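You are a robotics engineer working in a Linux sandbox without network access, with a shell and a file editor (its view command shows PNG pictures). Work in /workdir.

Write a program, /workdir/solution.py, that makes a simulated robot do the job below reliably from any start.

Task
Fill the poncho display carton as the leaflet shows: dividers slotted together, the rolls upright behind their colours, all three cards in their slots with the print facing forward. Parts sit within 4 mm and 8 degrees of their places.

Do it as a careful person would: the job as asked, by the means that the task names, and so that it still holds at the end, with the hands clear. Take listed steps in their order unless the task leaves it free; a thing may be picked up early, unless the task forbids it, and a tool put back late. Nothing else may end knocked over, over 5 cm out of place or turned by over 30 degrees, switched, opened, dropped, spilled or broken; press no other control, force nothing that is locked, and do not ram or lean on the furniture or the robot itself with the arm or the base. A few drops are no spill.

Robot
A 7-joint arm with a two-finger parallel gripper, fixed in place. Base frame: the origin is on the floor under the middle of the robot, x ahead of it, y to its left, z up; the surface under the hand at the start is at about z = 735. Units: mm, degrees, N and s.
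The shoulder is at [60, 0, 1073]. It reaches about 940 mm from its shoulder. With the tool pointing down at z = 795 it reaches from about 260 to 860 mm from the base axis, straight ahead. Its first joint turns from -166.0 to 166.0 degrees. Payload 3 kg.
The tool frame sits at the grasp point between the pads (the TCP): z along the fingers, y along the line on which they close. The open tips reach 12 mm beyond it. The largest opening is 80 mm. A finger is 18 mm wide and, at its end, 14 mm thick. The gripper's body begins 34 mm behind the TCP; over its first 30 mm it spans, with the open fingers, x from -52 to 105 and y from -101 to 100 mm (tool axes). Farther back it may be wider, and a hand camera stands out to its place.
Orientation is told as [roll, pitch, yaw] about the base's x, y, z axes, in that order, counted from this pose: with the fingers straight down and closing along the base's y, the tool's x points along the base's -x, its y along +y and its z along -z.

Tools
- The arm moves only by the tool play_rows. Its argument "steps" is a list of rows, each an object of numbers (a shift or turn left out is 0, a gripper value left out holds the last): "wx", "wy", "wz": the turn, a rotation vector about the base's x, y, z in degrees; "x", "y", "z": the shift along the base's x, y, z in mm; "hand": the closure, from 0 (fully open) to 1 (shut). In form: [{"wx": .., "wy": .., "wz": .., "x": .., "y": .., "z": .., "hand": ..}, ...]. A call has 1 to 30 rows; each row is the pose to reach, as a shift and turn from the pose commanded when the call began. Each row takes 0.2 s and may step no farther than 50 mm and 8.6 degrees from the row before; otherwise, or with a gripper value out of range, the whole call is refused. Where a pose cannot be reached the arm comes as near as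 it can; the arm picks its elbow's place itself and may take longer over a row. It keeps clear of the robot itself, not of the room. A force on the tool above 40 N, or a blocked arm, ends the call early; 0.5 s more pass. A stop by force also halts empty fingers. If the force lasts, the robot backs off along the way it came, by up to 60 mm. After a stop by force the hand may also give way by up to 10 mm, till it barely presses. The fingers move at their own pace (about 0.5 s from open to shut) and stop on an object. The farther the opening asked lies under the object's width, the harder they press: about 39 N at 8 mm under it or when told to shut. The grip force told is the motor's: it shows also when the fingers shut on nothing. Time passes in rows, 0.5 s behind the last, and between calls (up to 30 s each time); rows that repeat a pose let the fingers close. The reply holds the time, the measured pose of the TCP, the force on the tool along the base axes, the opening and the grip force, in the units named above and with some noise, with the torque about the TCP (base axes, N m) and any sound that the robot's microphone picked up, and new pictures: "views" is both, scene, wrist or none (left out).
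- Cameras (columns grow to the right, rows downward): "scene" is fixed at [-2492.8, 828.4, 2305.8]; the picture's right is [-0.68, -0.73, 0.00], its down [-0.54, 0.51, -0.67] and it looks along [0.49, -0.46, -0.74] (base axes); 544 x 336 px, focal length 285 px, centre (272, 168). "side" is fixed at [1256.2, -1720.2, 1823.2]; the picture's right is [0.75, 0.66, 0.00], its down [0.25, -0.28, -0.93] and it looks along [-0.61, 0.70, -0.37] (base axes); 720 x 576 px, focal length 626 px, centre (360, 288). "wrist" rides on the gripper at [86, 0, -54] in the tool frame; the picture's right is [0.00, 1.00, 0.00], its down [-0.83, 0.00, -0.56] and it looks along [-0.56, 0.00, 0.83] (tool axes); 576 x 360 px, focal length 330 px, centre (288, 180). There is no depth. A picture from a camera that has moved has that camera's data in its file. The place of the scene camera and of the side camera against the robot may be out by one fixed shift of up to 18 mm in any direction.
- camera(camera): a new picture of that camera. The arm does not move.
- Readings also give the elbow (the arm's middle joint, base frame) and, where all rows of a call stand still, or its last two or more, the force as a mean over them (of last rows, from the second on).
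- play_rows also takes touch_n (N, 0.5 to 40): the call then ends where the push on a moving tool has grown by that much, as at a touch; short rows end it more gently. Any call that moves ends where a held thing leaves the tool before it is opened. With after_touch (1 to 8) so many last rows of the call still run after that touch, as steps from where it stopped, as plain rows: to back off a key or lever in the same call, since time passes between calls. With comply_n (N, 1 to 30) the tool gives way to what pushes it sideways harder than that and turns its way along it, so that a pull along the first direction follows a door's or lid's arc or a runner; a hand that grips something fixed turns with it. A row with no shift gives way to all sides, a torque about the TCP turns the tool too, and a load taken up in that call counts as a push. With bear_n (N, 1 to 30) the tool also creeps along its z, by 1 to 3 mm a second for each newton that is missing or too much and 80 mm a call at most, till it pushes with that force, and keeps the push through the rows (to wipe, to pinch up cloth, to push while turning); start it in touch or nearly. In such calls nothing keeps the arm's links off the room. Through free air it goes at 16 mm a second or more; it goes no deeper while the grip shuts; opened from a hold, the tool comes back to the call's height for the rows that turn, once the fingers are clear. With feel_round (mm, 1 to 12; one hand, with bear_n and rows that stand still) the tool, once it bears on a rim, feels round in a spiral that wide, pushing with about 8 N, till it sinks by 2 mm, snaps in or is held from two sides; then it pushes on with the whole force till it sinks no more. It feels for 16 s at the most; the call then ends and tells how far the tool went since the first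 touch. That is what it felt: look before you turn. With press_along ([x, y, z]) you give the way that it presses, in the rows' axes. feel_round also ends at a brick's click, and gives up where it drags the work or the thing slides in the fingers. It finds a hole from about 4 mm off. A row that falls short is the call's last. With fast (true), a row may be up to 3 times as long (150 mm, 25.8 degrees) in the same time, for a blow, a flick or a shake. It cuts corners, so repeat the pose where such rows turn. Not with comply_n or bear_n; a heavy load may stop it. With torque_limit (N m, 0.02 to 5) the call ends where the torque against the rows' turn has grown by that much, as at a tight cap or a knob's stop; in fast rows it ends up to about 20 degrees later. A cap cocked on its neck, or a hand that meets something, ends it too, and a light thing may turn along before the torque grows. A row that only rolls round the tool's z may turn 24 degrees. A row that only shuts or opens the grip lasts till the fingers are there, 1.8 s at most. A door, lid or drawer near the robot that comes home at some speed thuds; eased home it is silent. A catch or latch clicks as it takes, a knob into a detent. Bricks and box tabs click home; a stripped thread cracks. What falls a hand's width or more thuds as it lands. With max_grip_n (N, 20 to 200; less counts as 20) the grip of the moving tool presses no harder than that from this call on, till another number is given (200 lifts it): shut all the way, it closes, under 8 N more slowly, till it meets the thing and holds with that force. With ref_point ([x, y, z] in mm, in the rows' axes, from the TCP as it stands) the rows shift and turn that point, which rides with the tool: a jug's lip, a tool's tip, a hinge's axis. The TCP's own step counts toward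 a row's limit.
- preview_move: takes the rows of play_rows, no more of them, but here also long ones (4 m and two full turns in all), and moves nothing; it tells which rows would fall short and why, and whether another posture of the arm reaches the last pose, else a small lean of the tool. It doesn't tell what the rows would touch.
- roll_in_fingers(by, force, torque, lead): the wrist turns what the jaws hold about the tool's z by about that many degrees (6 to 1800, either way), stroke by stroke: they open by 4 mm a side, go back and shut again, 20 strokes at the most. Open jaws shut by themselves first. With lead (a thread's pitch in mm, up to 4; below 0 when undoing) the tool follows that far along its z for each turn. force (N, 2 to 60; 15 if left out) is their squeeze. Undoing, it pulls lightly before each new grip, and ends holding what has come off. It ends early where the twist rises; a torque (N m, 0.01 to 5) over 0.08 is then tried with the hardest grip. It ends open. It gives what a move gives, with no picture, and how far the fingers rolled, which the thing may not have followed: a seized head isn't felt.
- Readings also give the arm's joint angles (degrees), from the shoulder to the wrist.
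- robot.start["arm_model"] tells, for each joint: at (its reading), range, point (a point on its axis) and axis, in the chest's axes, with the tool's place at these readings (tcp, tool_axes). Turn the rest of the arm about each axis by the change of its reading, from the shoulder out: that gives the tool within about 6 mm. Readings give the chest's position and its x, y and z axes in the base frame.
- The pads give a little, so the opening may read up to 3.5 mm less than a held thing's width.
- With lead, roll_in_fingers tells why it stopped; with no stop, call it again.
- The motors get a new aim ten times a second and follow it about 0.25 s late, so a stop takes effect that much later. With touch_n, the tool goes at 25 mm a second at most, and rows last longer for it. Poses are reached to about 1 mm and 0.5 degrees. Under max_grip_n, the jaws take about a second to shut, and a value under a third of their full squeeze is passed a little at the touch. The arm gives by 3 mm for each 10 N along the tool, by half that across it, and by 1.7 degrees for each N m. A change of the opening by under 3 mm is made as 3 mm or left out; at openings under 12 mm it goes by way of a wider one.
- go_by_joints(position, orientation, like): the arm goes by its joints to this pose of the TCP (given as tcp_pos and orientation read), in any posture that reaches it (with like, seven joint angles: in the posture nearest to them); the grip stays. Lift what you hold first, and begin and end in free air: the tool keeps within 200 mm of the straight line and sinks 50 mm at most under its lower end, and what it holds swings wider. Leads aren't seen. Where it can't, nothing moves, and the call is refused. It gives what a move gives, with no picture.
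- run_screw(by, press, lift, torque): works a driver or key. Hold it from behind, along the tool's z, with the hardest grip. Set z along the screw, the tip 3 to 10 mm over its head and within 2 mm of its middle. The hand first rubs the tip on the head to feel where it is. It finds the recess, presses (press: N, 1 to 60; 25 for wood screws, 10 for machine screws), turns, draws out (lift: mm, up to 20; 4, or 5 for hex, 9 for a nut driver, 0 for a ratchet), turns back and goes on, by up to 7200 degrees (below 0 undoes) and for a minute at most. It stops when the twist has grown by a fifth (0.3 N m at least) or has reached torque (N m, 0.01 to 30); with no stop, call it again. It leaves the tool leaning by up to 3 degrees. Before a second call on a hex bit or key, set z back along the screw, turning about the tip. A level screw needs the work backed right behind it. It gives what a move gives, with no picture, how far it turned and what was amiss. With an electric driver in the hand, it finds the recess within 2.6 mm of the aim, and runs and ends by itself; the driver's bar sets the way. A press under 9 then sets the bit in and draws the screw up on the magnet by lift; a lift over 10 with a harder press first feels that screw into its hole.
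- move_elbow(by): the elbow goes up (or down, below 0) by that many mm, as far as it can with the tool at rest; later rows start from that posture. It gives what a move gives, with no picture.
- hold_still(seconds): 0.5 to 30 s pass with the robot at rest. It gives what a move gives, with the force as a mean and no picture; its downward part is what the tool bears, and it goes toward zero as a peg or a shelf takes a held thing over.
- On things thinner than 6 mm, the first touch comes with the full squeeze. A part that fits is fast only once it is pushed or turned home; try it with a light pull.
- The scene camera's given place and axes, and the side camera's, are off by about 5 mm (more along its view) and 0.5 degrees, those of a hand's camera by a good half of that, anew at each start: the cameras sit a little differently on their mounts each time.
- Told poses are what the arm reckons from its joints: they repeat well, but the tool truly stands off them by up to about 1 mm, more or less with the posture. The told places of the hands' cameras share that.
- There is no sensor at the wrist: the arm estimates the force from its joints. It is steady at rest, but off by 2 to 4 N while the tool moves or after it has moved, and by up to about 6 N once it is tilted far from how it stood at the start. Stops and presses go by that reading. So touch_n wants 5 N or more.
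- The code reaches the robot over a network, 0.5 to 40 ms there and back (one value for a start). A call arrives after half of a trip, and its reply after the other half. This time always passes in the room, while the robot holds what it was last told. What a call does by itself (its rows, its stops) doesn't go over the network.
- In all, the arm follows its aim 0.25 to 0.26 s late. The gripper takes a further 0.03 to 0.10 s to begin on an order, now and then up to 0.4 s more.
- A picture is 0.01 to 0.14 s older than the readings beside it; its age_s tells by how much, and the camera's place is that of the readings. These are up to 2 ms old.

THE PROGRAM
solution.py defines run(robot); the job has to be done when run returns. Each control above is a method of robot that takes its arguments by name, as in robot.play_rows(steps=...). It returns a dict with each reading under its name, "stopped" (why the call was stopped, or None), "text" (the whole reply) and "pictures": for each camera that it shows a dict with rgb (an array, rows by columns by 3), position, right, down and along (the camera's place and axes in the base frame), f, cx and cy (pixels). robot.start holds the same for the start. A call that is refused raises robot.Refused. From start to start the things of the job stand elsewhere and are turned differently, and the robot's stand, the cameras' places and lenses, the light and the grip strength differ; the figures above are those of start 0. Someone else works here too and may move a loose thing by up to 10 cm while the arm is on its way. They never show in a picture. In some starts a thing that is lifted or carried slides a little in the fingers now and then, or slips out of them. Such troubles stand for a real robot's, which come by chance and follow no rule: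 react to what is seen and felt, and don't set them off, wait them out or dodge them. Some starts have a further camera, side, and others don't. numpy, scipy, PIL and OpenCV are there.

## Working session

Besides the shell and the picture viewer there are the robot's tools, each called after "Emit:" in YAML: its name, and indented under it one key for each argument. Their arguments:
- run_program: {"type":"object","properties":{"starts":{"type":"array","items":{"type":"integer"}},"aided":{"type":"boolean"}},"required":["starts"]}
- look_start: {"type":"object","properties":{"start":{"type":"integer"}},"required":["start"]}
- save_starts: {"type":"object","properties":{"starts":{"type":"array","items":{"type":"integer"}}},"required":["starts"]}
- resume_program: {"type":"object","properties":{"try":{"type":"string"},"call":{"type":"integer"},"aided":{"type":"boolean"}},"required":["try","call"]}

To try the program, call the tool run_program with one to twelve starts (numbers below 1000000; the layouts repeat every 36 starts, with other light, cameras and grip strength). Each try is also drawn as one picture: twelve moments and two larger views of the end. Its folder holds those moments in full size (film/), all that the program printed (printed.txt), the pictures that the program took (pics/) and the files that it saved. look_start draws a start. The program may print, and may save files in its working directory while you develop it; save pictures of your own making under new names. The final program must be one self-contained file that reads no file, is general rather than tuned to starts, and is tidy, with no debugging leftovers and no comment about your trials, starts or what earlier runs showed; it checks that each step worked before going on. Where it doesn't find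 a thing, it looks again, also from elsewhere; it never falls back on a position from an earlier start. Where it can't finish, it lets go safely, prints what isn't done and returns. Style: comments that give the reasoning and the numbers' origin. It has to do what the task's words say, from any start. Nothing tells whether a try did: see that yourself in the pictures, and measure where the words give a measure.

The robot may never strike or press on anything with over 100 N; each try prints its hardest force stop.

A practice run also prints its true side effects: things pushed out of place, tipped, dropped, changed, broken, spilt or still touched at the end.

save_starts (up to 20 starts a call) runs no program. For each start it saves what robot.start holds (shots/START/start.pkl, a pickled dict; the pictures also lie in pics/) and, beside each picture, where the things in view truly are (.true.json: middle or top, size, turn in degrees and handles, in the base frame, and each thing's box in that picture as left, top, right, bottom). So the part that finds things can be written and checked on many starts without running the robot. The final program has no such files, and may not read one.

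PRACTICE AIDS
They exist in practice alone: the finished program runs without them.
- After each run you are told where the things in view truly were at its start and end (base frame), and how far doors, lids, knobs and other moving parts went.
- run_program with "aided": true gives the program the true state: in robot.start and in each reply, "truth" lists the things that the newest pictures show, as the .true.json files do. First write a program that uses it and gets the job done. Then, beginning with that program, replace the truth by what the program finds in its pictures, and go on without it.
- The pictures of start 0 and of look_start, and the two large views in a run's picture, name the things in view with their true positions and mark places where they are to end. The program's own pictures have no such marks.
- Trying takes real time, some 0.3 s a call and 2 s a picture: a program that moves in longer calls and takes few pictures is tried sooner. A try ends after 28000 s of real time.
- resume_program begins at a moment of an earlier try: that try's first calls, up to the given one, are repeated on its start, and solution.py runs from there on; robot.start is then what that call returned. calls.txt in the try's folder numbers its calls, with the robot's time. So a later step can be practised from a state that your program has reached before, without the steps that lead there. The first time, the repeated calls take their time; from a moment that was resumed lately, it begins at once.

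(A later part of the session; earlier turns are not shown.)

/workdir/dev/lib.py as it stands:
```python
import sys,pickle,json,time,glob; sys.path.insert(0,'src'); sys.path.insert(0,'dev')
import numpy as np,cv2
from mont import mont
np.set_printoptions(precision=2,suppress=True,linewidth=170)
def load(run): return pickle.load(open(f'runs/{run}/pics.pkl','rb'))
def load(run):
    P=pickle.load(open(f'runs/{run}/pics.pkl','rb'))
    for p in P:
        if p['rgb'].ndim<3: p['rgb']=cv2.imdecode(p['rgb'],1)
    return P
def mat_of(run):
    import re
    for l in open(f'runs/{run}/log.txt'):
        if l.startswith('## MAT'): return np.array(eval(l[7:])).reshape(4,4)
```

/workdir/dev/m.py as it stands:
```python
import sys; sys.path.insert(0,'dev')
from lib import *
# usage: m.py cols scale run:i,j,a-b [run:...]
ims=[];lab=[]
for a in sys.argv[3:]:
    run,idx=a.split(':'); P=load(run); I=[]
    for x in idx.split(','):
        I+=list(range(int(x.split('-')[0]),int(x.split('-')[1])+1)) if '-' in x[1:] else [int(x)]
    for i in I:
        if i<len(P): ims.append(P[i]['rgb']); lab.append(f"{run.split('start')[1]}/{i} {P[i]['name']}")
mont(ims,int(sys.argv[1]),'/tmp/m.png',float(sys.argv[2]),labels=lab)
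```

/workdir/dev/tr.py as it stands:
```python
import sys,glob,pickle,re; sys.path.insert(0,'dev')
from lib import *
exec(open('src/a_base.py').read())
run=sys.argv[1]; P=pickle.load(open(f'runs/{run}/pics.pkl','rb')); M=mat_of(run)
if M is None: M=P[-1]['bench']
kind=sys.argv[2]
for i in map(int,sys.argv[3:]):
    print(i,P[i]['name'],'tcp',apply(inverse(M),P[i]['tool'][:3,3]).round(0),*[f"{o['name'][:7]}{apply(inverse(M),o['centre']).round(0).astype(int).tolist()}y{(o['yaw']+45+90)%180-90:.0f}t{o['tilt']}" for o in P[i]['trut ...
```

Emit:
run_program:
  starts: [138,139,140,141,142,143,144,145]
  aided: true

```text
start 138: the program ran to its end; ended at 1034 s after 568 calls; force stops 0; side effects: none; picture: runs/031_start138/film.png
truly, at the start (base frame, mm): long divider middle [131.0, 590.0, 774.0], turned -45.0 degrees; long divider middle [161.0, 621.0, 774.0], turned -45.0 degrees; short divider middle [192.0, 651.0, 774.0], turned -45.0 degrees; short divider middle [222.0, 682.0, 774.0], turned -45.0 degrees; short divider middle [252.0, 712.0, 774.0], turned -45.0 degrees; yellow poncho roll middle [584.0, 154.0, 796.0], turned -36.0 degrees; yellow poncho roll middle [642.0, 328.0, 796.0], turned -51.0 degrees; yellow poncho roll middle [468.0, 270.0, 796.0], turned -70.0 degrees; red poncho roll middle [642.0, 212.0, 796.0], turned -35.0 degrees; red poncho roll middle [700.0, 386.0, 796.0], turned -50.0 degrees; red poncho roll middle [526.0, 328.0, 796.0], turned -69.0 degrees; blue poncho roll middle [700.0, 270.0, 796.0], turned -34.0 degrees; blue poncho roll middle [526.0, 212.0, 796.0], turned -53.0 degrees; blue poncho roll middle [584.0, 386.0, 796.0], turned -68.0 degrees; green poncho roll middle [758.0, 328.0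, 796.0], turned -33.0 degrees; green poncho roll middle [584.0, 270.0, 796.0], turned -52.0 degrees
truly, at the end (base frame, mm): long divider middle [453.0, 521.0, 778.0], turned -46.0 degrees; long divider middle [415.0, 485.0, 778.0], turned -45.0 degrees; short divider middle [397.0, 540.0, 778.0], turned -137.0 degrees; short divider middle [434.0, 503.0, 778.0], turned -138.0 degrees; short divider middle [471.0, 465.0, 778.0], turned -137.0 degrees; yellow poncho roll middle [378.0, 560.0, 800.0], turned -36.0 degrees; yellow poncho roll middle [340.0, 523.0, 800.0], turned -51.0 degrees; yellow poncho roll middle [415.0, 596.0, 800.0], turned -101.0 degrees; red poncho roll middle [415.0, 522.0, 800.0], turned -35.0 degrees; red poncho roll middle [378.0, 486.0, 800.0], turned -50.0 degrees; red poncho roll middle [453.0, 559.0, 800.0], turned -19.0 degrees; blue poncho roll middle [414.0, 448.0, 800.0], turned -19.0 degrees; blue poncho roll middle [491.0, 521.0, 800.0], turned -53.0 degrees; blue poncho roll middle [453.0, 484.0, 800.0], turned -68.0 degrees; green poncho roll middle [455.0, 411.0, 800.0], turned -35.0 degrees; green poncho roll middle [527.0, 485.0, 800.0], turned -52.0 degrees
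r get under it nor push it')
<run_path>.Stuck: the NEW card lies where the fingers can neither get under it nor push it

start 139: the program ran to its end; ended at 1386 s after 646 calls; force stops 0; side effects: poncho yellow1 on the floor; picture: runs/031_start139/film.png
truly, at the start (base frame, mm): long divider middle [60.0, 520.0, 774.0], turned -45.0 degrees; long divider middle [91.0, 550.0, 774.0], turned -45.0 degrees; short divider middle [121.0, 581.0, 774.0], turned -45.0 degrees; short divider middle [151.0, 611.0, 774.0], turned -45.0 degrees; short divider middle [182.0, 641.0, 774.0], turned -45.0 degrees; yellow poncho roll middle [513.0, 83.0, 796.0], turned -36.0 degrees; yellow poncho roll middle [571.0, 257.0, 796.0], turned -51.0 degrees; yellow poncho roll middle [397.0, 199.0, 796.0], turned -70.0 degrees; red poncho roll middle [571.0, 141.0, 796.0], turned -35.0 degrees; red poncho roll middle [629.0, 315.0, 796.0], turned -50.0 degrees; red poncho roll middle [455.0, 257.0, 796.0], turned -69.0 degrees; blue poncho roll middle [629.0, 199.0, 796.0], turned -34.0 degrees; blue poncho roll middle [455.0, 141.0, 796.0], turned -53.0 degrees; blue poncho roll middle [513.0, 315.0, 796.0], turned -68.0 degrees; green poncho roll middle [696.0, 241.0, 796.0], turned 159.0 degrees; green poncho roll middle [513.0, 199.0, 796.0], turned -52.0 degrees
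truly, at the end (base frame, mm): long divider middle [383.0, 451.0, 778.0], turned -46.0 degrees; long divider middle [345.0, 414.0, 778.0], turned -46.0 degrees; short divider middle [327.0, 470.0, 778.0], turned -136.0 degrees; short divider middle [364.0, 432.0, 778.0], turned -135.0 degrees; short divider middle [401.0, 395.0, 778.0], turned -135.0 degrees; yellow poncho roll middle [309.0, 489.0, 800.0], turned -36.0 degrees; yellow poncho roll middle [635.0, 91.0, 23.0], turned -12.0 degrees; yellow poncho roll middle [347.0, 525.0, 800.0], turned -71.0 degrees; red poncho roll middle [345.0, 451.0, 800.0], turned -35.0 degrees; red poncho roll middle [308.0, 414.0, 800.0], turned -51.0 degrees; red poncho roll middle [383.0, 488.0, 800.0], turned -70.0 degrees; blue poncho roll middle [345.0, 375.0, 800.0], turned -34.0 degrees; blue poncho roll middle [421.0, 449.0, 800.0], turned -54.0 degrees; blue poncho roll middle [383.0, 413.0, 800.0], turned -69.0 degrees; green poncho roll middle [381.0, 338.0, 800.0], turned 165.0 degrees; green poncho roll middle [459.0, 412.0, 800.0], turned -53.0 degrees
_roll
    raise Trouble(f'no {colour} roll stands within reach')
<run_path>.Trouble: no yellow roll stands within reach

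start 140: the program ran to its end; ended at 1856 s after 925 calls; force stops 0; side effects: none; picture: runs/031_start140/film.png
truly, at the start (base frame, mm): long divider middle [460.0, 225.0, 774.0], turned -90.0 degrees; long divider middle [503.0, 225.0, 774.0], turned -90.0 degrees; short divider middle [546.0, 225.0, 774.0], turned -90.0 degrees; short divider middle [589.0, 225.0, 774.0], turned -90.0 degrees; short divider middle [632.0, 225.0, 774.0], turned -90.0 degrees; yellow poncho roll middle [472.0, -404.0, 796.0], turned -81.0 degrees; yellow poncho roll middle [636.0, -322.0, 796.0], turned -96.0 degrees; yellow poncho roll middle [472.0, -240.0, 796.0], turned -115.0 degrees; red poncho roll middle [554.0, -404.0, 796.0], turned -80.0 degrees; red poncho roll middle [718.0, -322.0, 796.0], turned -95.0 degrees; red poncho roll middle [554.0, -240.0, 796.0], turned -114.0 degrees; blue poncho roll middle [636.0, -404.0, 796.0], turned -79.0 degrees; blue poncho roll middle [472.0, -322.0, 796.0], turned -98.0 degrees; blue poncho roll middle [636.0, -240.0, 796.0], turned -113.0 degrees; green poncho roll middle [718.0, -404.0, 796.0], turned -78.0 degrees; green poncho roll middle [554.0, -322.0, 796.0], turned -97.0 degrees
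truly, at the end (base frame, mm): long divider middle [641.0, -52.0, 778.0], turned -90.0 degrees; long divider middle [589.0, -52.0, 778.0], turned -90.0 degrees; short divider middle [615.0, 1.0, 778.0], turned -180.0 degrees; short divider middle [615.0, -52.0, 778.0], turned -180.0 degrees; short divider middle [615.0, -105.0, 778.0], turned -180.0 degrees; yellow poncho roll middle [614.0, 27.0, 800.0], turned -81.0 degrees; yellow poncho roll middle [564.0, 27.0, 800.0], turned -93.0 degrees; yellow poncho roll middle [668.0, 27.0, 800.0], turned -115.0 degrees; red poncho roll middle [614.0, -26.0, 800.0], turned -80.0 degrees; red poncho roll middle [562.0, -26.0, 800.0], turned -95.0 degrees; red poncho roll middle [668.0, -25.0, 800.0], turned -114.0 degrees; blue poncho roll middle [614.0, -79.0, 800.0], turned -79.0 degrees; blue poncho roll middle [562.0, -79.0, 800.0], turned -52.0 degrees; blue poncho roll middle [668.0, -79.0, 800.0], turned -113.0 degrees; green poncho roll middle [565.0, -132.0, 800.0], turned -80.0 degrees; green poncho roll middle [667.0, -132.0, 800.0], turned -97.0 degrees

start 141: the program ran to its end; ended at 1165 s after 548 calls; force stops 0; side effects: none; picture: runs/031_start141/film.png
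truly, at the start (base frame, mm): long divider middle [131.0, 590.0, 774.0], turned -45.0 degrees; long divider middle [161.0, 621.0, 774.0], turned -45.0 degrees; short divider middle [192.0, 651.0, 774.0], turned -45.0 degrees; short divider middle [222.0, 682.0, 774.0], turned -45.0 degrees; short divider middle [252.0, 712.0, 774.0], turned -45.0 degrees; yellow poncho roll middle [601.0, 153.0, 796.0], turned 143.0 degrees; yellow poncho roll middle [639.0, 315.0, 796.0], turned 84.0 degrees; yellow poncho roll middle [473.0, 261.0, 796.0], turned -45.0 degrees; red poncho roll middle [642.0, 212.0, 796.0], turned -35.0 degrees; red poncho roll middle [697.0, 370.0, 796.0], turned -153.0 degrees; red poncho roll middle [526.0, 328.0, 796.0], turned -69.0 degrees; blue poncho roll middle [702.0, 254.0, 796.0], turned 66.0 degrees; blue poncho roll middle [539.0, 212.0, 796.0], turned 46.0 degrees; blue poncho roll middle [584.0, 386.0, 796.0], turned -68.0 degrees; green poncho roll middle [758.0, 328.0, 796.0], turned -33.0 degrees; green poncho roll middle [584.0, 270.0, 796.0], turned -52.0 degrees
truly, at the end (base frame, mm): long divider middle [452.0, 521.0, 778.0], turned -45.0 degrees; long divider middle [415.0, 484.0, 778.0], turned -45.0 degrees; short divider middle [397.0, 540.0, 778.0], turned -135.0 degrees; short divider middle [434.0, 502.0, 778.0], turned -135.0 degrees; short divider middle [471.0, 466.0, 778.0], turned -135.0 degrees; yellow poncho roll middle [377.0, 559.0, 800.0], turned 143.0 degrees; yellow poncho roll middle [340.0, 520.0, 800.0], turned 84.0 degrees; yellow poncho roll middle [414.0, 596.0, 800.0], turned -45.0 degrees; red poncho roll middle [415.0, 522.0, 800.0], turned -35.0 degrees; red poncho roll middle [378.0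, 484.0, 800.0], turned -153.0 degrees; red poncho roll middle [452.0, 558.0, 800.0], turned -69.0 degrees; blue poncho roll middle [415.0, 446.0, 800.0], turned 66.0 degrees; blue poncho roll middle [490.0, 521.0, 800.0], turned 17.0 degrees; blue poncho roll middle [452.0, 484.0, 800.0], turned -68.0 degrees; green poncho roll middle [453.0, 408.0, 800.0], turned -33.0 degrees; green poncho roll middle [528.0, 485.0, 800.0], turned -52.0 degrees
 find_fallen_sheet
    raise Stuck(f'the {sheet.name} was not found')
<run_path>.Stuck: the ONE SIZE card was not found

start 142: the program ran to its end; ended at 1148 s after 564 calls; force stops 0; side effects: none; picture: runs/031_start142/film.png
truly, at the start (base frame, mm): long divider middle [460.0, 225.0, 774.0], turned -90.0 degrees; long divider middle [503.0, 225.0, 774.0], turned -90.0 degrees; short divider middle [546.0, 225.0, 774.0], turned -90.0 degrees; short divider middle [589.0, 225.0, 774.0], turned -90.0 degrees; short divider middle [632.0, 225.0, 774.0], turned -90.0 degrees; yellow poncho roll middle [472.0, -404.0, 796.0], turned -81.0 degrees; yellow poncho roll middle [636.0, -322.0, 796.0], turned -96.0 degrees; yellow poncho roll middle [472.0, -240.0, 796.0], turned -115.0 degrees; red poncho roll middle [554.0, -404.0, 796.0], turned -80.0 degrees; red poncho roll middle [718.0, -322.0, 796.0], turned -95.0 degrees; red poncho roll middle [559.0, -223.0, 796.0], turned -16.0 degrees; blue poncho roll middle [639.0, -390.0, 796.0], turned -82.0 degrees; blue poncho roll middle [472.0, -322.0, 796.0], turned -98.0 degrees; blue poncho roll middle [636.0, -240.0, 796.0], turned -113.0 degrees; green poncho roll middle [718.0, -404.0, 796.0], turned -78.0 degrees; green poncho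 roll middle [554.0, -322.0, 796.0], turned -97.0 degrees
truly, at the end (base frame, mm): long divider middle [640.0, -51.0, 778.0], turned -90.0 degrees; long divider middle [587.0, -51.0, 778.0], turned -90.0 degrees; short divider middle [613.0, 2.0, 778.0], turned 180.0 degrees; short divider middle [614.0, -51.0, 778.0], turned 180.0 degrees; short divider middle [613.0, -104.0, 778.0], turned -180.0 degrees; yellow poncho roll middle [614.0, 28.0, 800.0], turned -81.0 degrees; yellow poncho roll middle [561.0, 29.0, 800.0], turned -96.0 degrees; yellow poncho roll middle [667.0, 29.0, 800.0], turned -115.0 degrees; red poncho roll middle [614.0, -24.0, 800.0], turned -80.0 degrees; red poncho roll middle [561.0, -24.0, 800.0], turned -95.0 degrees; red poncho roll middle [666.0, -25.0, 800.0], turned -16.0 degrees; blue poncho roll middle [561.0, -78.0, 800.0], turned -83.0 degrees; blue poncho roll middle [667.0, -77.0, 800.0], turned -98.0 degrees; blue poncho roll middle [613.0, -77.0, 800.0], turned -113.0 degrees; green poncho roll middle [613.0, -131.0, 800.0], turned -78.0 degrees; green poncho roll middle [627.0, -205.0, 769.0], turned -92.0 degrees
e_roll
    raise Trouble(f'no {colour} roll stands within reach')
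<run_path>.Trouble: no green roll stands within reach

start 143: the program ran to its end; ended at 3074 s after 1250 calls; force stops 0; side effects: none; picture: runs/031_start143/film.png
truly, at the start (base frame, mm): long divider middle [25.0, 626.0, 774.0], turned -45.0 degrees; long divider middle [55.0, 656.0, 774.0], turned -45.0 degrees; short divider middle [86.0, 687.0, 774.0], turned -45.0 degrees; short divider middle [116.0, 717.0, 774.0], turned -45.0 degrees; short divider middle [146.0, 747.0, 774.0], turned -45.0 degrees; yellow poncho roll middle [478.0, 190.0, 796.0], turned -36.0 degrees; yellow poncho roll middle [536.0, 363.0, 796.0], turned -51.0 degrees; yellow poncho roll middle [362.0, 305.0, 796.0], turned -70.0 degrees; red poncho roll middle [536.0, 247.0, 796.0], turned -35.0 degrees; red poncho roll middle [589.0, 405.0, 796.0], turned -35.0 degrees; red poncho roll middle [420.0, 363.0, 796.0], turned -69.0 degrees; blue poncho roll middle [594.0, 305.0, 796.0], turned -34.0 degrees; blue poncho roll middle [420.0, 247.0, 796.0], turned -53.0 degrees; blue poncho roll middle [478.0, 421.0, 796.0], turned -68.0 degrees; green poncho roll middle [652.0, 363.0, 796.0], turned -33.0 degrees; green poncho roll middle [478.0, 305.0, 796.0], turned -52.0 degrees
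truly, at the end (base frame, mm): long divider middle [340.0, 553.0, 778.0], turned -44.0 degrees; long divider middle [303.0, 514.0, 778.0], turned -44.0 degrees; short divider middle [284.0, 570.0, 778.0], turned -134.0 degrees; short divider middle [322.0, 533.0, 778.0], turned -134.0 degrees; short divider middle [360.0, 497.0, 778.0], turned -134.0 degrees; yellow poncho roll middle [265.0, 588.0, 800.0], turned -35.0 degrees; yellow poncho roll middle [228.0, 550.0, 800.0], turned -35.0 degrees; yellow poncho roll middle [302.0, 627.0, 800.0], turned -69.0 degrees; red poncho roll middle [303.0, 551.0, 800.0], turned -34.0 degrees; red poncho roll middle [267.0, 513.0, 800.0], turned 171.0 degrees; red poncho roll middle [340.0, 589.0, 800.0], turned -68.0 degrees; blue poncho roll middle [305.0, 476.0, 800.0], turned -33.0 degrees; blue poncho roll middle [378.0, 551.0, 800.0], turned -53.0 degrees; blue poncho roll middle [341.0, 513.0, 800.0], turned -67.0 degrees; green poncho roll middle [342.0, 438.0, 800.0], turned -33.0 degrees; green poncho roll middle [416.0, 515.0, 800.0], turned -49.0 degrees
 find_fallen_sheet
    raise Stuck(f'the {sheet.name} was not found')
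<run_path>.Stuck: the ONE SIZE card was not found

start 144: the program ran to its end; ended at 1714 s after 723 calls; force stops 0; side effects: none; picture: runs/031_start144/film.png
truly, at the start (base frame, mm): long divider middle [95.0, 555.0, 774.0], turned -45.0 degrees; long divider middle [126.0, 585.0, 774.0], turned -45.0 degrees; short divider middle [156.0, 616.0, 774.0], turned -45.0 degrees; short divider middle [187.0, 646.0, 774.0], turned -45.0 degrees; short divider middle [217.0, 677.0, 774.0], turned -45.0 degrees; yellow poncho roll middle [549.0, 119.0, 796.0], turned -36.0 degrees; yellow poncho roll middle [611.0, 281.0, 796.0], turned 65.0 degrees; yellow poncho roll middle [433.0, 235.0, 796.0], turned -70.0 degrees; red poncho roll middle [607.0, 177.0, 796.0], turned -35.0 degrees; red poncho roll middle [665.0, 351.0, 796.0], turned -50.0 degrees; red poncho roll middle [491.0, 293.0, 796.0], turned -69.0 degrees; blue poncho roll middle [665.0, 235.0, 796.0], turned -34.0 degrees; blue poncho roll middle [491.0, 177.0, 796.0], turned -53.0 degrees; blue poncho roll middle [549.0, 351.0, 796.0], turned -68.0 degrees; green poncho roll middle [722.0, 282.0, 796.0], turned 55.0 degrees; green poncho roll middle [549.0, 235.0, 796.0], turned -52.0 degrees
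truly, at the end (base frame, mm): long divider middle [419.0, 487.0, 778.0], turned -45.0 degrees; long divider middle [382.0, 448.0, 778.0], turned -45.0 degrees; short divider middle [363.0, 505.0, 778.0], turned -134.0 degrees; short divider middle [400.0, 467.0, 778.0], turned -135.0 degrees; short divider middle [438.0, 430.0, 778.0], turned -135.0 degrees; yellow poncho roll middle [381.0, 562.0, 800.0], turned -36.0 degrees; yellow poncho roll middle [344.0, 524.0, 800.0], turned 65.0 degrees; yellow poncho roll middle [450.0, 392.0, 827.0], turned -23.0 degrees; red poncho roll middle [381.0, 487.0, 800.0], turned -35.0 degrees; red poncho roll middle [344.0, 449.0, 800.0], turned -50.0 degrees; red poncho roll middle [419.0, 524.0, 800.0], turned -69.0 degrees; blue poncho roll middle [382.0, 412.0, 800.0], turned -34.0 degrees; blue poncho roll middle [456.0, 486.0, 800.0], turned -53.0 degrees; blue poncho roll middle [420.0, 447.0, 800.0], turned -55.0 degrees; green poncho roll middle [433.0, 472.0, 865.0], turned 47.0 degrees; green poncho roll middle [494.0, 449.0, 800.0], turned -52.0 degrees
 line 171, in check_hold
    raise Lost('it slipped out of the fingers')
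<run_path>.Lost: it slipped out of the fingers

start 145: the program ran to its end; ended at 1152 s after 664 calls; force stops 0; side effects: none; picture: runs/031_start145/film.png
truly, at the start (base frame, mm): long divider middle [95.0, 555.0, 774.0], turned -45.0 degrees; long divider middle [126.0, 585.0, 774.0], turned -45.0 degrees; short divider middle [156.0, 616.0, 774.0], turned -45.0 degrees; short divider middle [187.0, 646.0, 774.0], turned -45.0 degrees; short divider middle [217.0, 677.0, 774.0], turned -45.0 degrees; yellow poncho roll middle [549.0, 119.0, 796.0], turned -36.0 degrees; yellow poncho roll middle [607.0, 293.0, 796.0], turned -51.0 degrees; yellow poncho roll middle [433.0, 235.0, 796.0], turned -70.0 degrees; red poncho roll middle [613.0, 161.0, 796.0], turned 86.0 degrees; red poncho roll middle [665.0, 351.0, 796.0], turned -50.0 degrees; red poncho roll middle [491.0, 293.0, 796.0], turned -69.0 degrees; blue poncho roll middle [665.0, 235.0, 796.0], turned -34.0 degrees; blue poncho roll middle [491.0, 177.0, 796.0], turned -53.0 degrees; blue poncho roll middle [549.0, 351.0, 796.0], turned -68.0 degrees; green poncho roll middle [740.0, 286.0, 796.0], turned -80.0 degrees; green poncho roll middle [549.0, 235.0, 796.0], turned -52.0 degrees
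truly, at the end (base frame, mm): long divider middle [419.0, 487.0, 778.0], turned -45.0 degrees; long divider middle [382.0, 450.0, 778.0], turned -45.0 degrees; short divider middle [363.0, 506.0, 778.0], turned -135.0 degrees; short divider middle [400.0, 469.0, 778.0], turned -134.0 degrees; short divider middle [438.0, 431.0, 778.0], turned -135.0 degrees; yellow poncho roll middle [343.0, 526.0, 800.0], turned -36.0 degrees; yellow poncho roll middle [306.0, 487.0, 800.0], turned -51.0 degrees; yellow poncho roll middle [381.0, 563.0, 800.0], turned -70.0 degrees; red poncho roll middle [382.0, 488.0, 800.0], turned 86.0 degrees; red poncho roll middle [344.0, 450.0, 800.0], turned -50.0 degrees; red poncho roll middle [418.0, 525.0, 800.0], turned -69.0 degrees; blue poncho roll middle [382.0, 412.0, 800.0], turned -34.0 degrees; blue poncho roll middle [456.0, 487.0, 800.0], turned -53.0 degrees; blue poncho roll middle [419.0, 451.0, 800.0], turned -68.0 degrees; green poncho roll middle [422.0, 376.0, 800.0], turned -83.0 degrees; green poncho roll middle [494.0, 450.0, 800.0], turned -51.0 degrees
```

```bash
cd /workdir; python3 dev/rec.py 031 | sed 's/|[-.,0-9]*)/)/g' | cut -c1-900
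```

```text
031_start138 568 =bl0 =fl-0 =ls0 =ms-0 =rs-1 
  DROP y@157 . . . 
  DROP r@230 F68(-53,-85,50|-.1,.1,1)0.13 F73(-54,-84,50|-.1,.1,1)0.15 RAISE@277(0,78) set down -3.05 . . . . . 
  DROP b@393 . . . . =hc1 =OS14 
  DROP Nc@542 F131(-1,164,-1|0,-1,0)0.85 T@568[the NEW card lies where the fingers can neither get under i] !!<run_path>.Stuck: the NEW card lies where the fingers can neither get under it nor push it
031_start139 646 =bl-0 =fl-0 =ls-0 =ms-0 =rs0 . . 
  DROP y@191 <194  heard: thud> F60(-54,-65,65|0,-1,0)0.13 F65(-10,101,16|-.9,.4,.1)0.15 . . . 
  DROP b@298 F91(-57,-14,29|0,1,0)0.12 F96(-57,16,48|0,-.8,-.6)0.14 . . . . . 
  DROP g@439 <440 ['take_roll', 'drop'] stopped in row 3: the held thing left the tool; th> F128(-25,-85,33|-.2,-.7,.6)0.12 F133(-29,85,63|-.6,.4,-.7)0.13 <495 ['look_at', 'go'] stopped in row 4: the held thing left the tool; th> T@495[it slipped out of the fingers] F150(-22,-74,30|.3,.7,-.7)0.12 F155(-9,-92,46|-1,0,.1)0.13 .20 T@557[no yellow roll stands within reach] F174(-51,85,48|-.1,.2,1)0.10 F179(17,86,58|.9,0,.4)0.13 T@603[no yellow roll stands within reach] F195(-31,73,83|0,-.5,.9)0.10 F200(-57,52,56|.1,.3,.9)0.13 T@646[no yellow roll stands within reach] !!<run_path>.Trouble: no yellow roll stands within reach
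031_start140 925 =bl0 =fl-0 =ls0 =ms0 =rs-0 
  DROP y@155 . . . . . . 
  DROP b@278 F76(-82,-183,23|0,-1,0)0.53 F81(-82,-184,23|0,-1,0)0.57 . . . . 
  DROP g@402 F110(-82,-184,23|0,-1,0)0.52 F115(-82,-184,23|0,-1,0)0.56 RAISE@448(45,78) set down 0.02 . . 
  DROP hc@520 F139(92,279,42|0,1,0)0.81 F144(93,279,41|0,1,0)0.92 R@554(w0 o16 g-8,110 b100 z.7,0,-.7) L-1 L-1 S-1:0 F153(-108,275,63|0,1,0)0.48 F158(-109,278,56|0,-1,-.1)0.48 R@618(w0 o16 g-98,53 b100 z0,-1,-.1) L0 L0 S2:-0 F167(-104,275,114|.1,0,1)0.57 F172(-105,274,120|.1,0,1)0.62 R@691(w0 o16 g71,110 b100 z0,1,-.3) L-0 L-0 S7:11 L-1 L-1 S-0:-2 F181(-116,260,61|0,1,0)0.61 =hc37 MISSED L-0 L-0 =hc1 =OS14 =Nc32 MISSED L-1 L-1 =Nc15 FINAL 12
031_start141 548 =bl0 =fl-0 =ls-0 =ms0 =rs-0 
  DROP y@155 . . . . . . 
  DROP b@278 . . . 
  DROP g@351 . . . =hc1 
  DROP OS@452 F103(150,168,17|.1,1,-.3)0.53 F108(150,158,22|.1,1,-.2)0.51 F113(150,161,20|-.1,1,-.1)0.53 F118(150,157,32|-.1,-.9,.3)0.51 F123(150,166,24|0,-1,-.2)0.47 F128(149,175,35|.1,-1,-.2)0.42 F133(-174,-267,127|.8,.6,.1)0.61 F138(-85,378,116|-.4,.9,-.3)0.47 T@548[the ONE SIZE card was not found] !!<run_path>.Stuck: the ONE SIZE card was not found
031_start142 564 =bl-0 =fl0 =ls-0 =ms-0 =rs-0 . . 
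  DROP y@189 . . . . . . 
  DROP b@312 . 
  DROP g@351 F90(13,-156,22|1,0,0)0.57 F95(13,-156,22|1,0,0)0.59 . . T@432[no green roll stands within reach] F117(13,-156,22|1,0,0)0.59 F122(12,-156,22|1,0,0)0.62 T@478[no green roll stands within reach] F138(13,-155,22|1,0,0)0.61 F143(13,-155,22|1,0,0)0.63 T@521[no green roll stands within reach] F159(12,-155,22|1,0,0)0.60 F164(12,-155,22|1,0,0)0.63 T@564[no green roll stands within reach] !!<run_path>.Trouble: no green roll stands within reach
031_start143 1249 =bl-0 =fl-0 =ls-0 =ms0 =rs0 . . . . . 
  DROP r@240 F68(-159,-138,23|-.5,-.9,0)0.58 F73(-159,-138,23|-.5,-.9,0)0.63 RAISE@287(65,62) set down 0.29 . 
  DROP b@335 . . . . . 
  DROP g@442 . =hc1 
  DROP OS@510 F125(33,221,13|0,1,0)0.81 F130(33,221,13|0,1,.1)0.86 P@545(-55,0) F138(-18,219,12|-.1,1,0)0.80 P@572(-55,0) F146(-69,218,12|0,1,0)0.68 P@598(-55,-0) F154(-121,217,12|0,-1,0)0.83 P@624(-50,-29) F162(-150,220,13|.6,.8,0)0.74 P@650(-13,-13) F170(-159,211,11|.6,.8,.2)0.78 R@676(w45 o30 g-6,68 b50 z.6,-.1,-.8) L3 L2 S7:14 L-10 L-10 S3:1 F179(-106,276,14|0,1,0)0.61 P@762(-55,-0) F187(-156,267,12|.2,-1,0)0.65 P@788(-0,-56) F195(-141,224,12|.6,-.8,0)0.70 P@814(-21,-21) F203(-150,204,10|.8,-.6,-.2)0.77 P@840(-9,-16) F211(-154,193,8|.8,-.6,-.1)0.79 P@866(-0,-21) F219(-158,186,7|.8,-.6,-.1)0.81 P@892(-22,-22) F227(-164,182,9|.8,-.6,-.1)0.81 P@918(-22,-22) F235(-163,182,8|.8,-.6,-.2)0.81 P@944(-21,-21) F243(-176,177,1|-.7,.7,0)0.83 P@970(-21,-21) F251(-199,171,-3|.5,-.9,.1)0.79 R@996(w55 o56 g18,5 b77 z.8,0,-.7) L4 L4 S6:16 L4 L-8 L-8 S1:3 L5 L5 S6:8 F260(-110,268,40|0,1,0)0.48 F265(-1
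031_start144 723 =bl-0 =fl-0 =ls0 =ms0 =rs-0 
  DROP y@157 F54(-19,-76,81|.9,-.1,-.5)0.29 F59(-19,-76,81|.8,-.1,-.5)0.30 . . . . . . 
  DROP b@315 F94(-18,-77,81|.9,-.1,-.5)0.29 F99(-19,-77,81|.9,-.1,-.5)0.34 .19 .37 MISSED . 
  DROP g@410 F124(-18,-89,81|1,.1,-.2)0.37 F129(-18,-89,81|1,.1,-.2)0.41 . T@486[the arm was short of its aim] F150(-19,-87,81|1,.1,-.3)0.42 F155(-19,-87,81|1,.1,-.3)0.43 F155(135,67,22|-.1,-1,0)0.35 F160(135,68,22|-.1,-1,0)0.46 .83 MISSED .84 MISSED .83 MISSED T@573[the middle green roll does not go into its cell] set down -10.16 F183(-19,-90,80|.9,.1,-.3)0.40 F188(-19,-90,80|.9,.1,-.3)0.45 F188(135,68,22|-.1,-1,0)0.37 F193(135,68,22|-.1,-1,0)0.47 T@648[the arm was short of its aim] F211(-20,-91,81|.9,.2,-.3)0.37 F216(-20,-91,80|.9,.2,-.3)0.41 F216(26,-22,120|.3,1,.1)0.40 F221(26,-23,119|.3,.9,.1)0.45 F221(135,68,22|-.1,-1,0)0.44 F226(135,68,22|-.1,-1,0)0.50 RAISE@716(45,78) <723 ['fit_rolls', 'tidy_rolls'] stopped in row 5: the held thing left the tool; th> T@723[it slipped out of the fingers] !!<run_path>.Lost: it slipped out of the fingers
031_start145 664 =bl-0 =fl0 =ls-0 =ms-0 =rs-0 . . 
  DROP y@189 . . . . . . 
  DROP b@313 . 
  DROP g@351 . . . 
  DROP hc@427 F98(119,272,31|-.1,-1,.1)0.78 F103(119,272,31|.1,1,-.1)0.84 R@461(w15 o16 g-8,110 b100 z.6,-.2,-.8) L2 L2 S7:12 L-1 L-1 S-0:4 F112(-116,275,61|0,-1,0)0.63 =hc1 =OS14 =Nc15 FINAL 12
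```

```bash
cd /workdir; python3 dev/rec.py 031_start143 | sed 's/|[-.,0-9]*)/)/g' | tail -1 | cut -c600-1500; python3 dev/m.py 4 0.62 031_start143:171,172,173,177,252,253,254,258,262,268,269,270; python3 dev/tr.py 031_start143 "ONE|card" 171 172 173 177 252 253 254 258; awk '$1>=690 && $1<=745 || /^## (lev|STAND)/' runs/031_start143/log.txt | grep -A60 "^690" | awk '{if($1=="##")print;else{n=split($3,a,"/");$2="";$3=a[n];print}}' | sed 's/{[^}]*}//; s/q3=.*//' | head -60 | cut -c1-110 | awk 'NR<12||NR%3==0||/##/'
```

```text
)0.81 P@892(-22,-22) F227(-164,182,9|.8,-.6,-.1)0.81 P@918(-22,-22) F235(-163,182,8|.8,-.6,-.2)0.81 P@944(-21,-21) F243(-176,177,1|-.7,.7,0)0.83 P@970(-21,-21) F251(-199,171,-3|.5,-.9,.1)0.79 R@996(w55 o56 g18,5 b77 z.8,0,-.7) L4 L4 S6:16 L4 L-8 L-8 S1:3 L5 L5 S6:8 F260(-110,268,40|0,1,0)0.48 F265(-110,268,40|0,1,0)0.50 R@1119(w15 o80 g14,20 b100 z.2,-.8,-.5) SCOOP MISSED CARTON MOVED F277(133,158,59|-.1,1,.2)0.46 F282(-224,357,30|-.1,.1,1)0.42 F287(-71,-136,147|-.2,1,0)0.52 F292(-171,310,110|0,-1,.1)0.46 F297(-220,509,30|.1,1,-.1)0.46 REFUSED F302(147,151,52|.1,-.9,-.3)0.46 F307(71,39,101|.3,.8,-.5)0.44 F312(-134,-260,121|-.9,.3,0)0.46 F317(-61,-376,17|-1,0,0)0.64 F322(-162,311,82|-.3,-1,.1)0.48 T@1249[the ONE SIZE card was not found] !!<run_path>.Stuck: the ONE SIZE card was not found
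171 pick_up tcp [-185.  223.   22.]
172 rescue tcp [-171.  205.  105.]
173 check_carton_at tcp [-88.   1. 257.]
177 views_round tcp [-93. 275. 309.]
252 pick_up tcp [-218.  174.   -0.]
253 rescue tcp [-215.  174.   98.]
254 check_carton_at tcp [-88.   0. 257.]
258 views_round tcp [-92. 275. 309.]
690  rescue p=[-164.35 204.53 105.09] F=[0.8, 1.9, -2.8] w=2.2 g=21.2 
691  look p=[-164.35 204.67 104.99] F=[0.8, 1.9, -2.9] w=2.2 g=21.0 
692  go p=[-164.92 204.82 232.49] F=[1.0, 0.3, -1.4] w=2.2 g=21.4 
693  swing p=[-110.42 268.9 233.09] F=[1.1, -1.9, -1.9] w=2.2 g=21.0 
694  go  p=[-110.99 269.04 125.09] F=[0.5, -1.7, -1.2] w=2.2 g=20.8 
695  settle  p=[-110.15 268.05 82.69] F=[-0.2, -1.1, 1.1] w=2.2 g=21.0 
## levelled 2.69
696  settle  p=[-110.28 269.18 82.49] F=[-0.2, -1.3, -0.2] w=2.2 g=21.1 
## levelled 2.49
697  bear_down  p=[-109.29 269.17 82.29] F=[0.4, -1.8, 9.8] w=2.2 g=20.5 
698  bear_down  p=[-109.22 269.24 82.29] F=[-0.5, -1.3, 8.1] w=2.2 g=21.3 
699  bear_down  p=[-109.15 269.17 82.19] F=[-0.1, -1.3, 7.8] w=2.2 g=20.8 
702  bear_down  p=[-106.89 269.16 82.29] F=[-0.1, -0.4, 8.7] w=2.4 g=20.4 
705  bear_down  p=[-105.61 269.29 82.39] F=[1.1, -1.5, 6.0] w=2.5 g=21.1 
708  bear_down  p=[-103.84 269.35 81.79] F=[0.7, -1.3, 7.9] w=2.5 g=20.9 
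711  bear_down  p=[-102.15 269.48 82.09] F=[1.4, -2.7, 8.3] w=2.7 g=21.1 
714  bear_down  p=[-100.24 269.68 81.69] F=[0.8, -2.0, 8.7] w=2.9 g=20.4 
717  bear_down  p=[-98.96 269.67 81.59] F=[0.5, -1.2, 6.8] w=3.0 g=21.3 
## STAND 6.84 13.59
719  swing p=[-113.75 268.85 233.59] F=[0.4, -1.6, -0.8] w=2.2 g=21.0 
## levelled -9.81
## levelled -9.71
723  bear_down  p=[-113.11 268.49 70.29] F=[0.1, -3.2, 7.3] w=2.2 g=20.9 
726  bear_down  p=[-111.49 268.69 70.19] F=[-0.4, -4.3, 7.7] w=2.4 g=21.3 
729  bear_down  p=[-109.72 268.75 70.09] F=[-2.0, -4.2, 8.5] w=2.5 g=21.5 
732  bear_down  p=[-108.66 268.82 69.99] F=[-1.4, -4.5, 6.8] w=2.7 g=21.6 
735  bear_down  p=[-106.96 268.8 69.69] F=[-2.0, -6.1, 7.2] w=2.9 g=21.6 
738  bear_down  p=[-105.75 269.15 69.49] F=[-2.3, -5.9, 7.2] w=3.1 g=20.6 
741  bear_down  p=[-103.42 269.07 68.89] F=[-1.8, -5.8, 9.0] w=3.6 g=20.9 
## STAND 3.02 0.69
```

View /tmp/m.png

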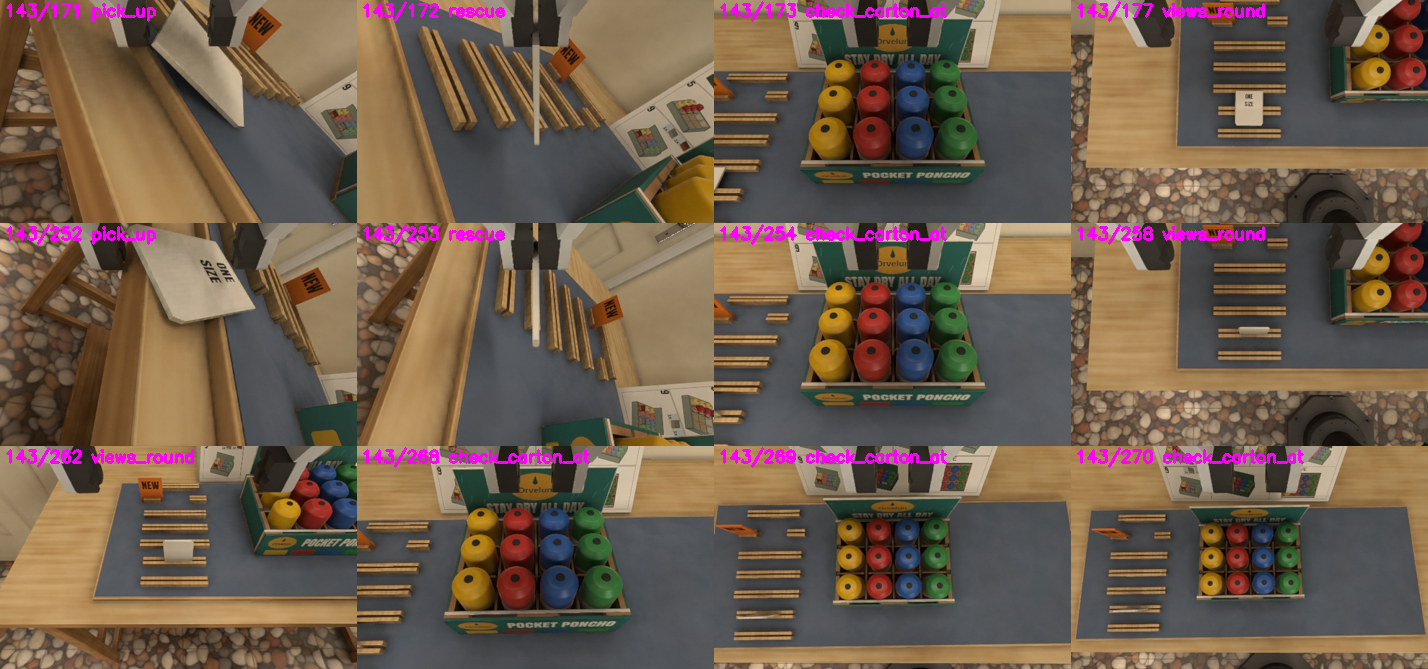

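```bash
cd /workdir; python3 dev/m.py 4 0.62 031_start144:55,56,58,59,101,102,126,128,130,131,227,224; python3 dev/tr.py 031_start144 "yellow" 59 99 129; grep -B4 -A1 "short of its aim" runs/031_start144/log.txt | cut -c1-200;  grep -A9 "## RAISE" runs/031_start144/log.txt | cut -c1-220
```

```text
59 views_round tcp [109. -76. 280.] yellow [-142, -354, 50]y9t0 yellow [16, -283, 50]y-70t0 yellow [-19, -76, 82]y22t121
99 views_round tcp [109. -77. 281.] yellow [52, 78, 54]y9t0 yellow [0, 78, 54]y-70t0 yellow [-19, -78, 82]y16t120
129 views_round tcp [110. -89. 280.] yellow [52, 78, 54]y9t0 yellow [0, 78, 54]y-70t0 yellow [-18, -90, 81]y9t100
484 t=994.7 fit_rolls/fit_roll/check_carton/look_at/go/swing  p=[-58.53 -58.17 257.54] F=[-0.3, 0.0, -0.5] w=45.5 g=22.5 q3=6.7
485 t=995.7 fit_rolls/fit_roll/check_carton/look_at/look  p=[-58.25 -58.31 257.44] F=[-0.3, 0.0, -0.4] w=45.5 g=22.8 q3=6.7 PIC 134
## track 17 [-0.01 -0.07] -0.01
486 t=997.0 fit_rolls/fit_roll  p=[  3.95 -79.47 170.74] F=[1.2, 5.2, 22.4] w=45.5 g=22.6 q3=-0.1
## TROUBLE the arm was short of its aim
487 t=998.0 fit_rolls/recover/recover/empty_hand/set_roll_down/go  p=[ -0.29 -79.46 218.84] F=[-0.7, 1.3, -1.2] w=45.5 g=22.2 q3=0.4
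--
646 t=1449.4 fit_rolls/fit_roll/check_carton/look_at/go {'touch_n': 15} p=[-58.7  -59.02 256.64] F=[-0.3, 0.4, 1.0] w=44.7 g=23.1 q3=7.3
647 t=1450.3 fit_rolls/fit_roll/check_carton/look_at/look  p=[-58.56 -58.46 257.14] F=[-0.5, 0.8, 0.6] w=44.7 g=23.2 q3=7.4 PIC 195
## track 15 [0.31 0.08] 0.10
648 t=1451.9 fit_rolls/fit_roll  p=[  3.81 -76.86 171.04] F=[-1.0, 8.2, 21.2] w=44.7 g=23.2 q3=1.0
## TROUBLE the arm was short of its aim
649 t=1453.1 fit_rolls/recover/recover/empty_hand/set_roll_down/go  p=[ -0.29 -79.97 248.84] F=[0.0, 1.4, -1.3] w=44.7 g=22.9 q3=1.6
## RAISE 45 78.00 6.82 [-0.29 -0.61 -0.74]
717 t=1700.8 fit_rolls/tidy_rolls/set_jaws {'max_grip_n': 200} p=[191.28  55.94 280.24] F=[-0.7, 0.1, -0.9] w=61.6 g=0.1 q3=2.9
718 t=1704.0 fit_rolls/tidy_rolls/go/swing  p=[ 36.03   6.22 260.24] F=[-0.9, -1.1, 2.4] w=61.6 g=0.0 q3=-33.6
719 t=1707.7 fit_rolls/tidy_rolls/go {'touch_n': 15} p=[ 35.75   5.93 181.24] F=[-0.6, -0.5, 1.1] w=61.6 g=0.1 q3=-30.6
720 t=1708.6 fit_rolls/tidy_rolls/look  p=[ 35.61   5.93 181.04] F=[-0.4, -0.7, 0.9] w=61.6 g=0.0 q3=-30.6 PIC 227
721 t=1711.6 fit_rolls/tidy_rolls {'touch_n': 8} p=[ 35.96   5.86 121.24] F=[-1.2, 0.1, 3.0] w=61.6 g=0.0 q3=-29.8
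## REACHED [ 0.19 -0.21  0.28]
722 t=1712.9 fit_rolls/tidy_rolls/grasp/set_jaws {'max_grip_n': 25} p=[ 35.82   5.86 121.04] F=[-1.5, 0.1, 3.1] w=45.1 g=22.7 q3=-29.8
723 t=1714.3 fit_rolls/tidy_rolls  p=[ 35.46   6.36 174.84] F=[-2.5, 0.2, 1.1] w=22.9 g=0.1 q3=-30.3 STOP: stopped in row 5: the held thing left the tool; the commanded pose is now the measured one
## TROUBLE it slipped out of the fingers
```

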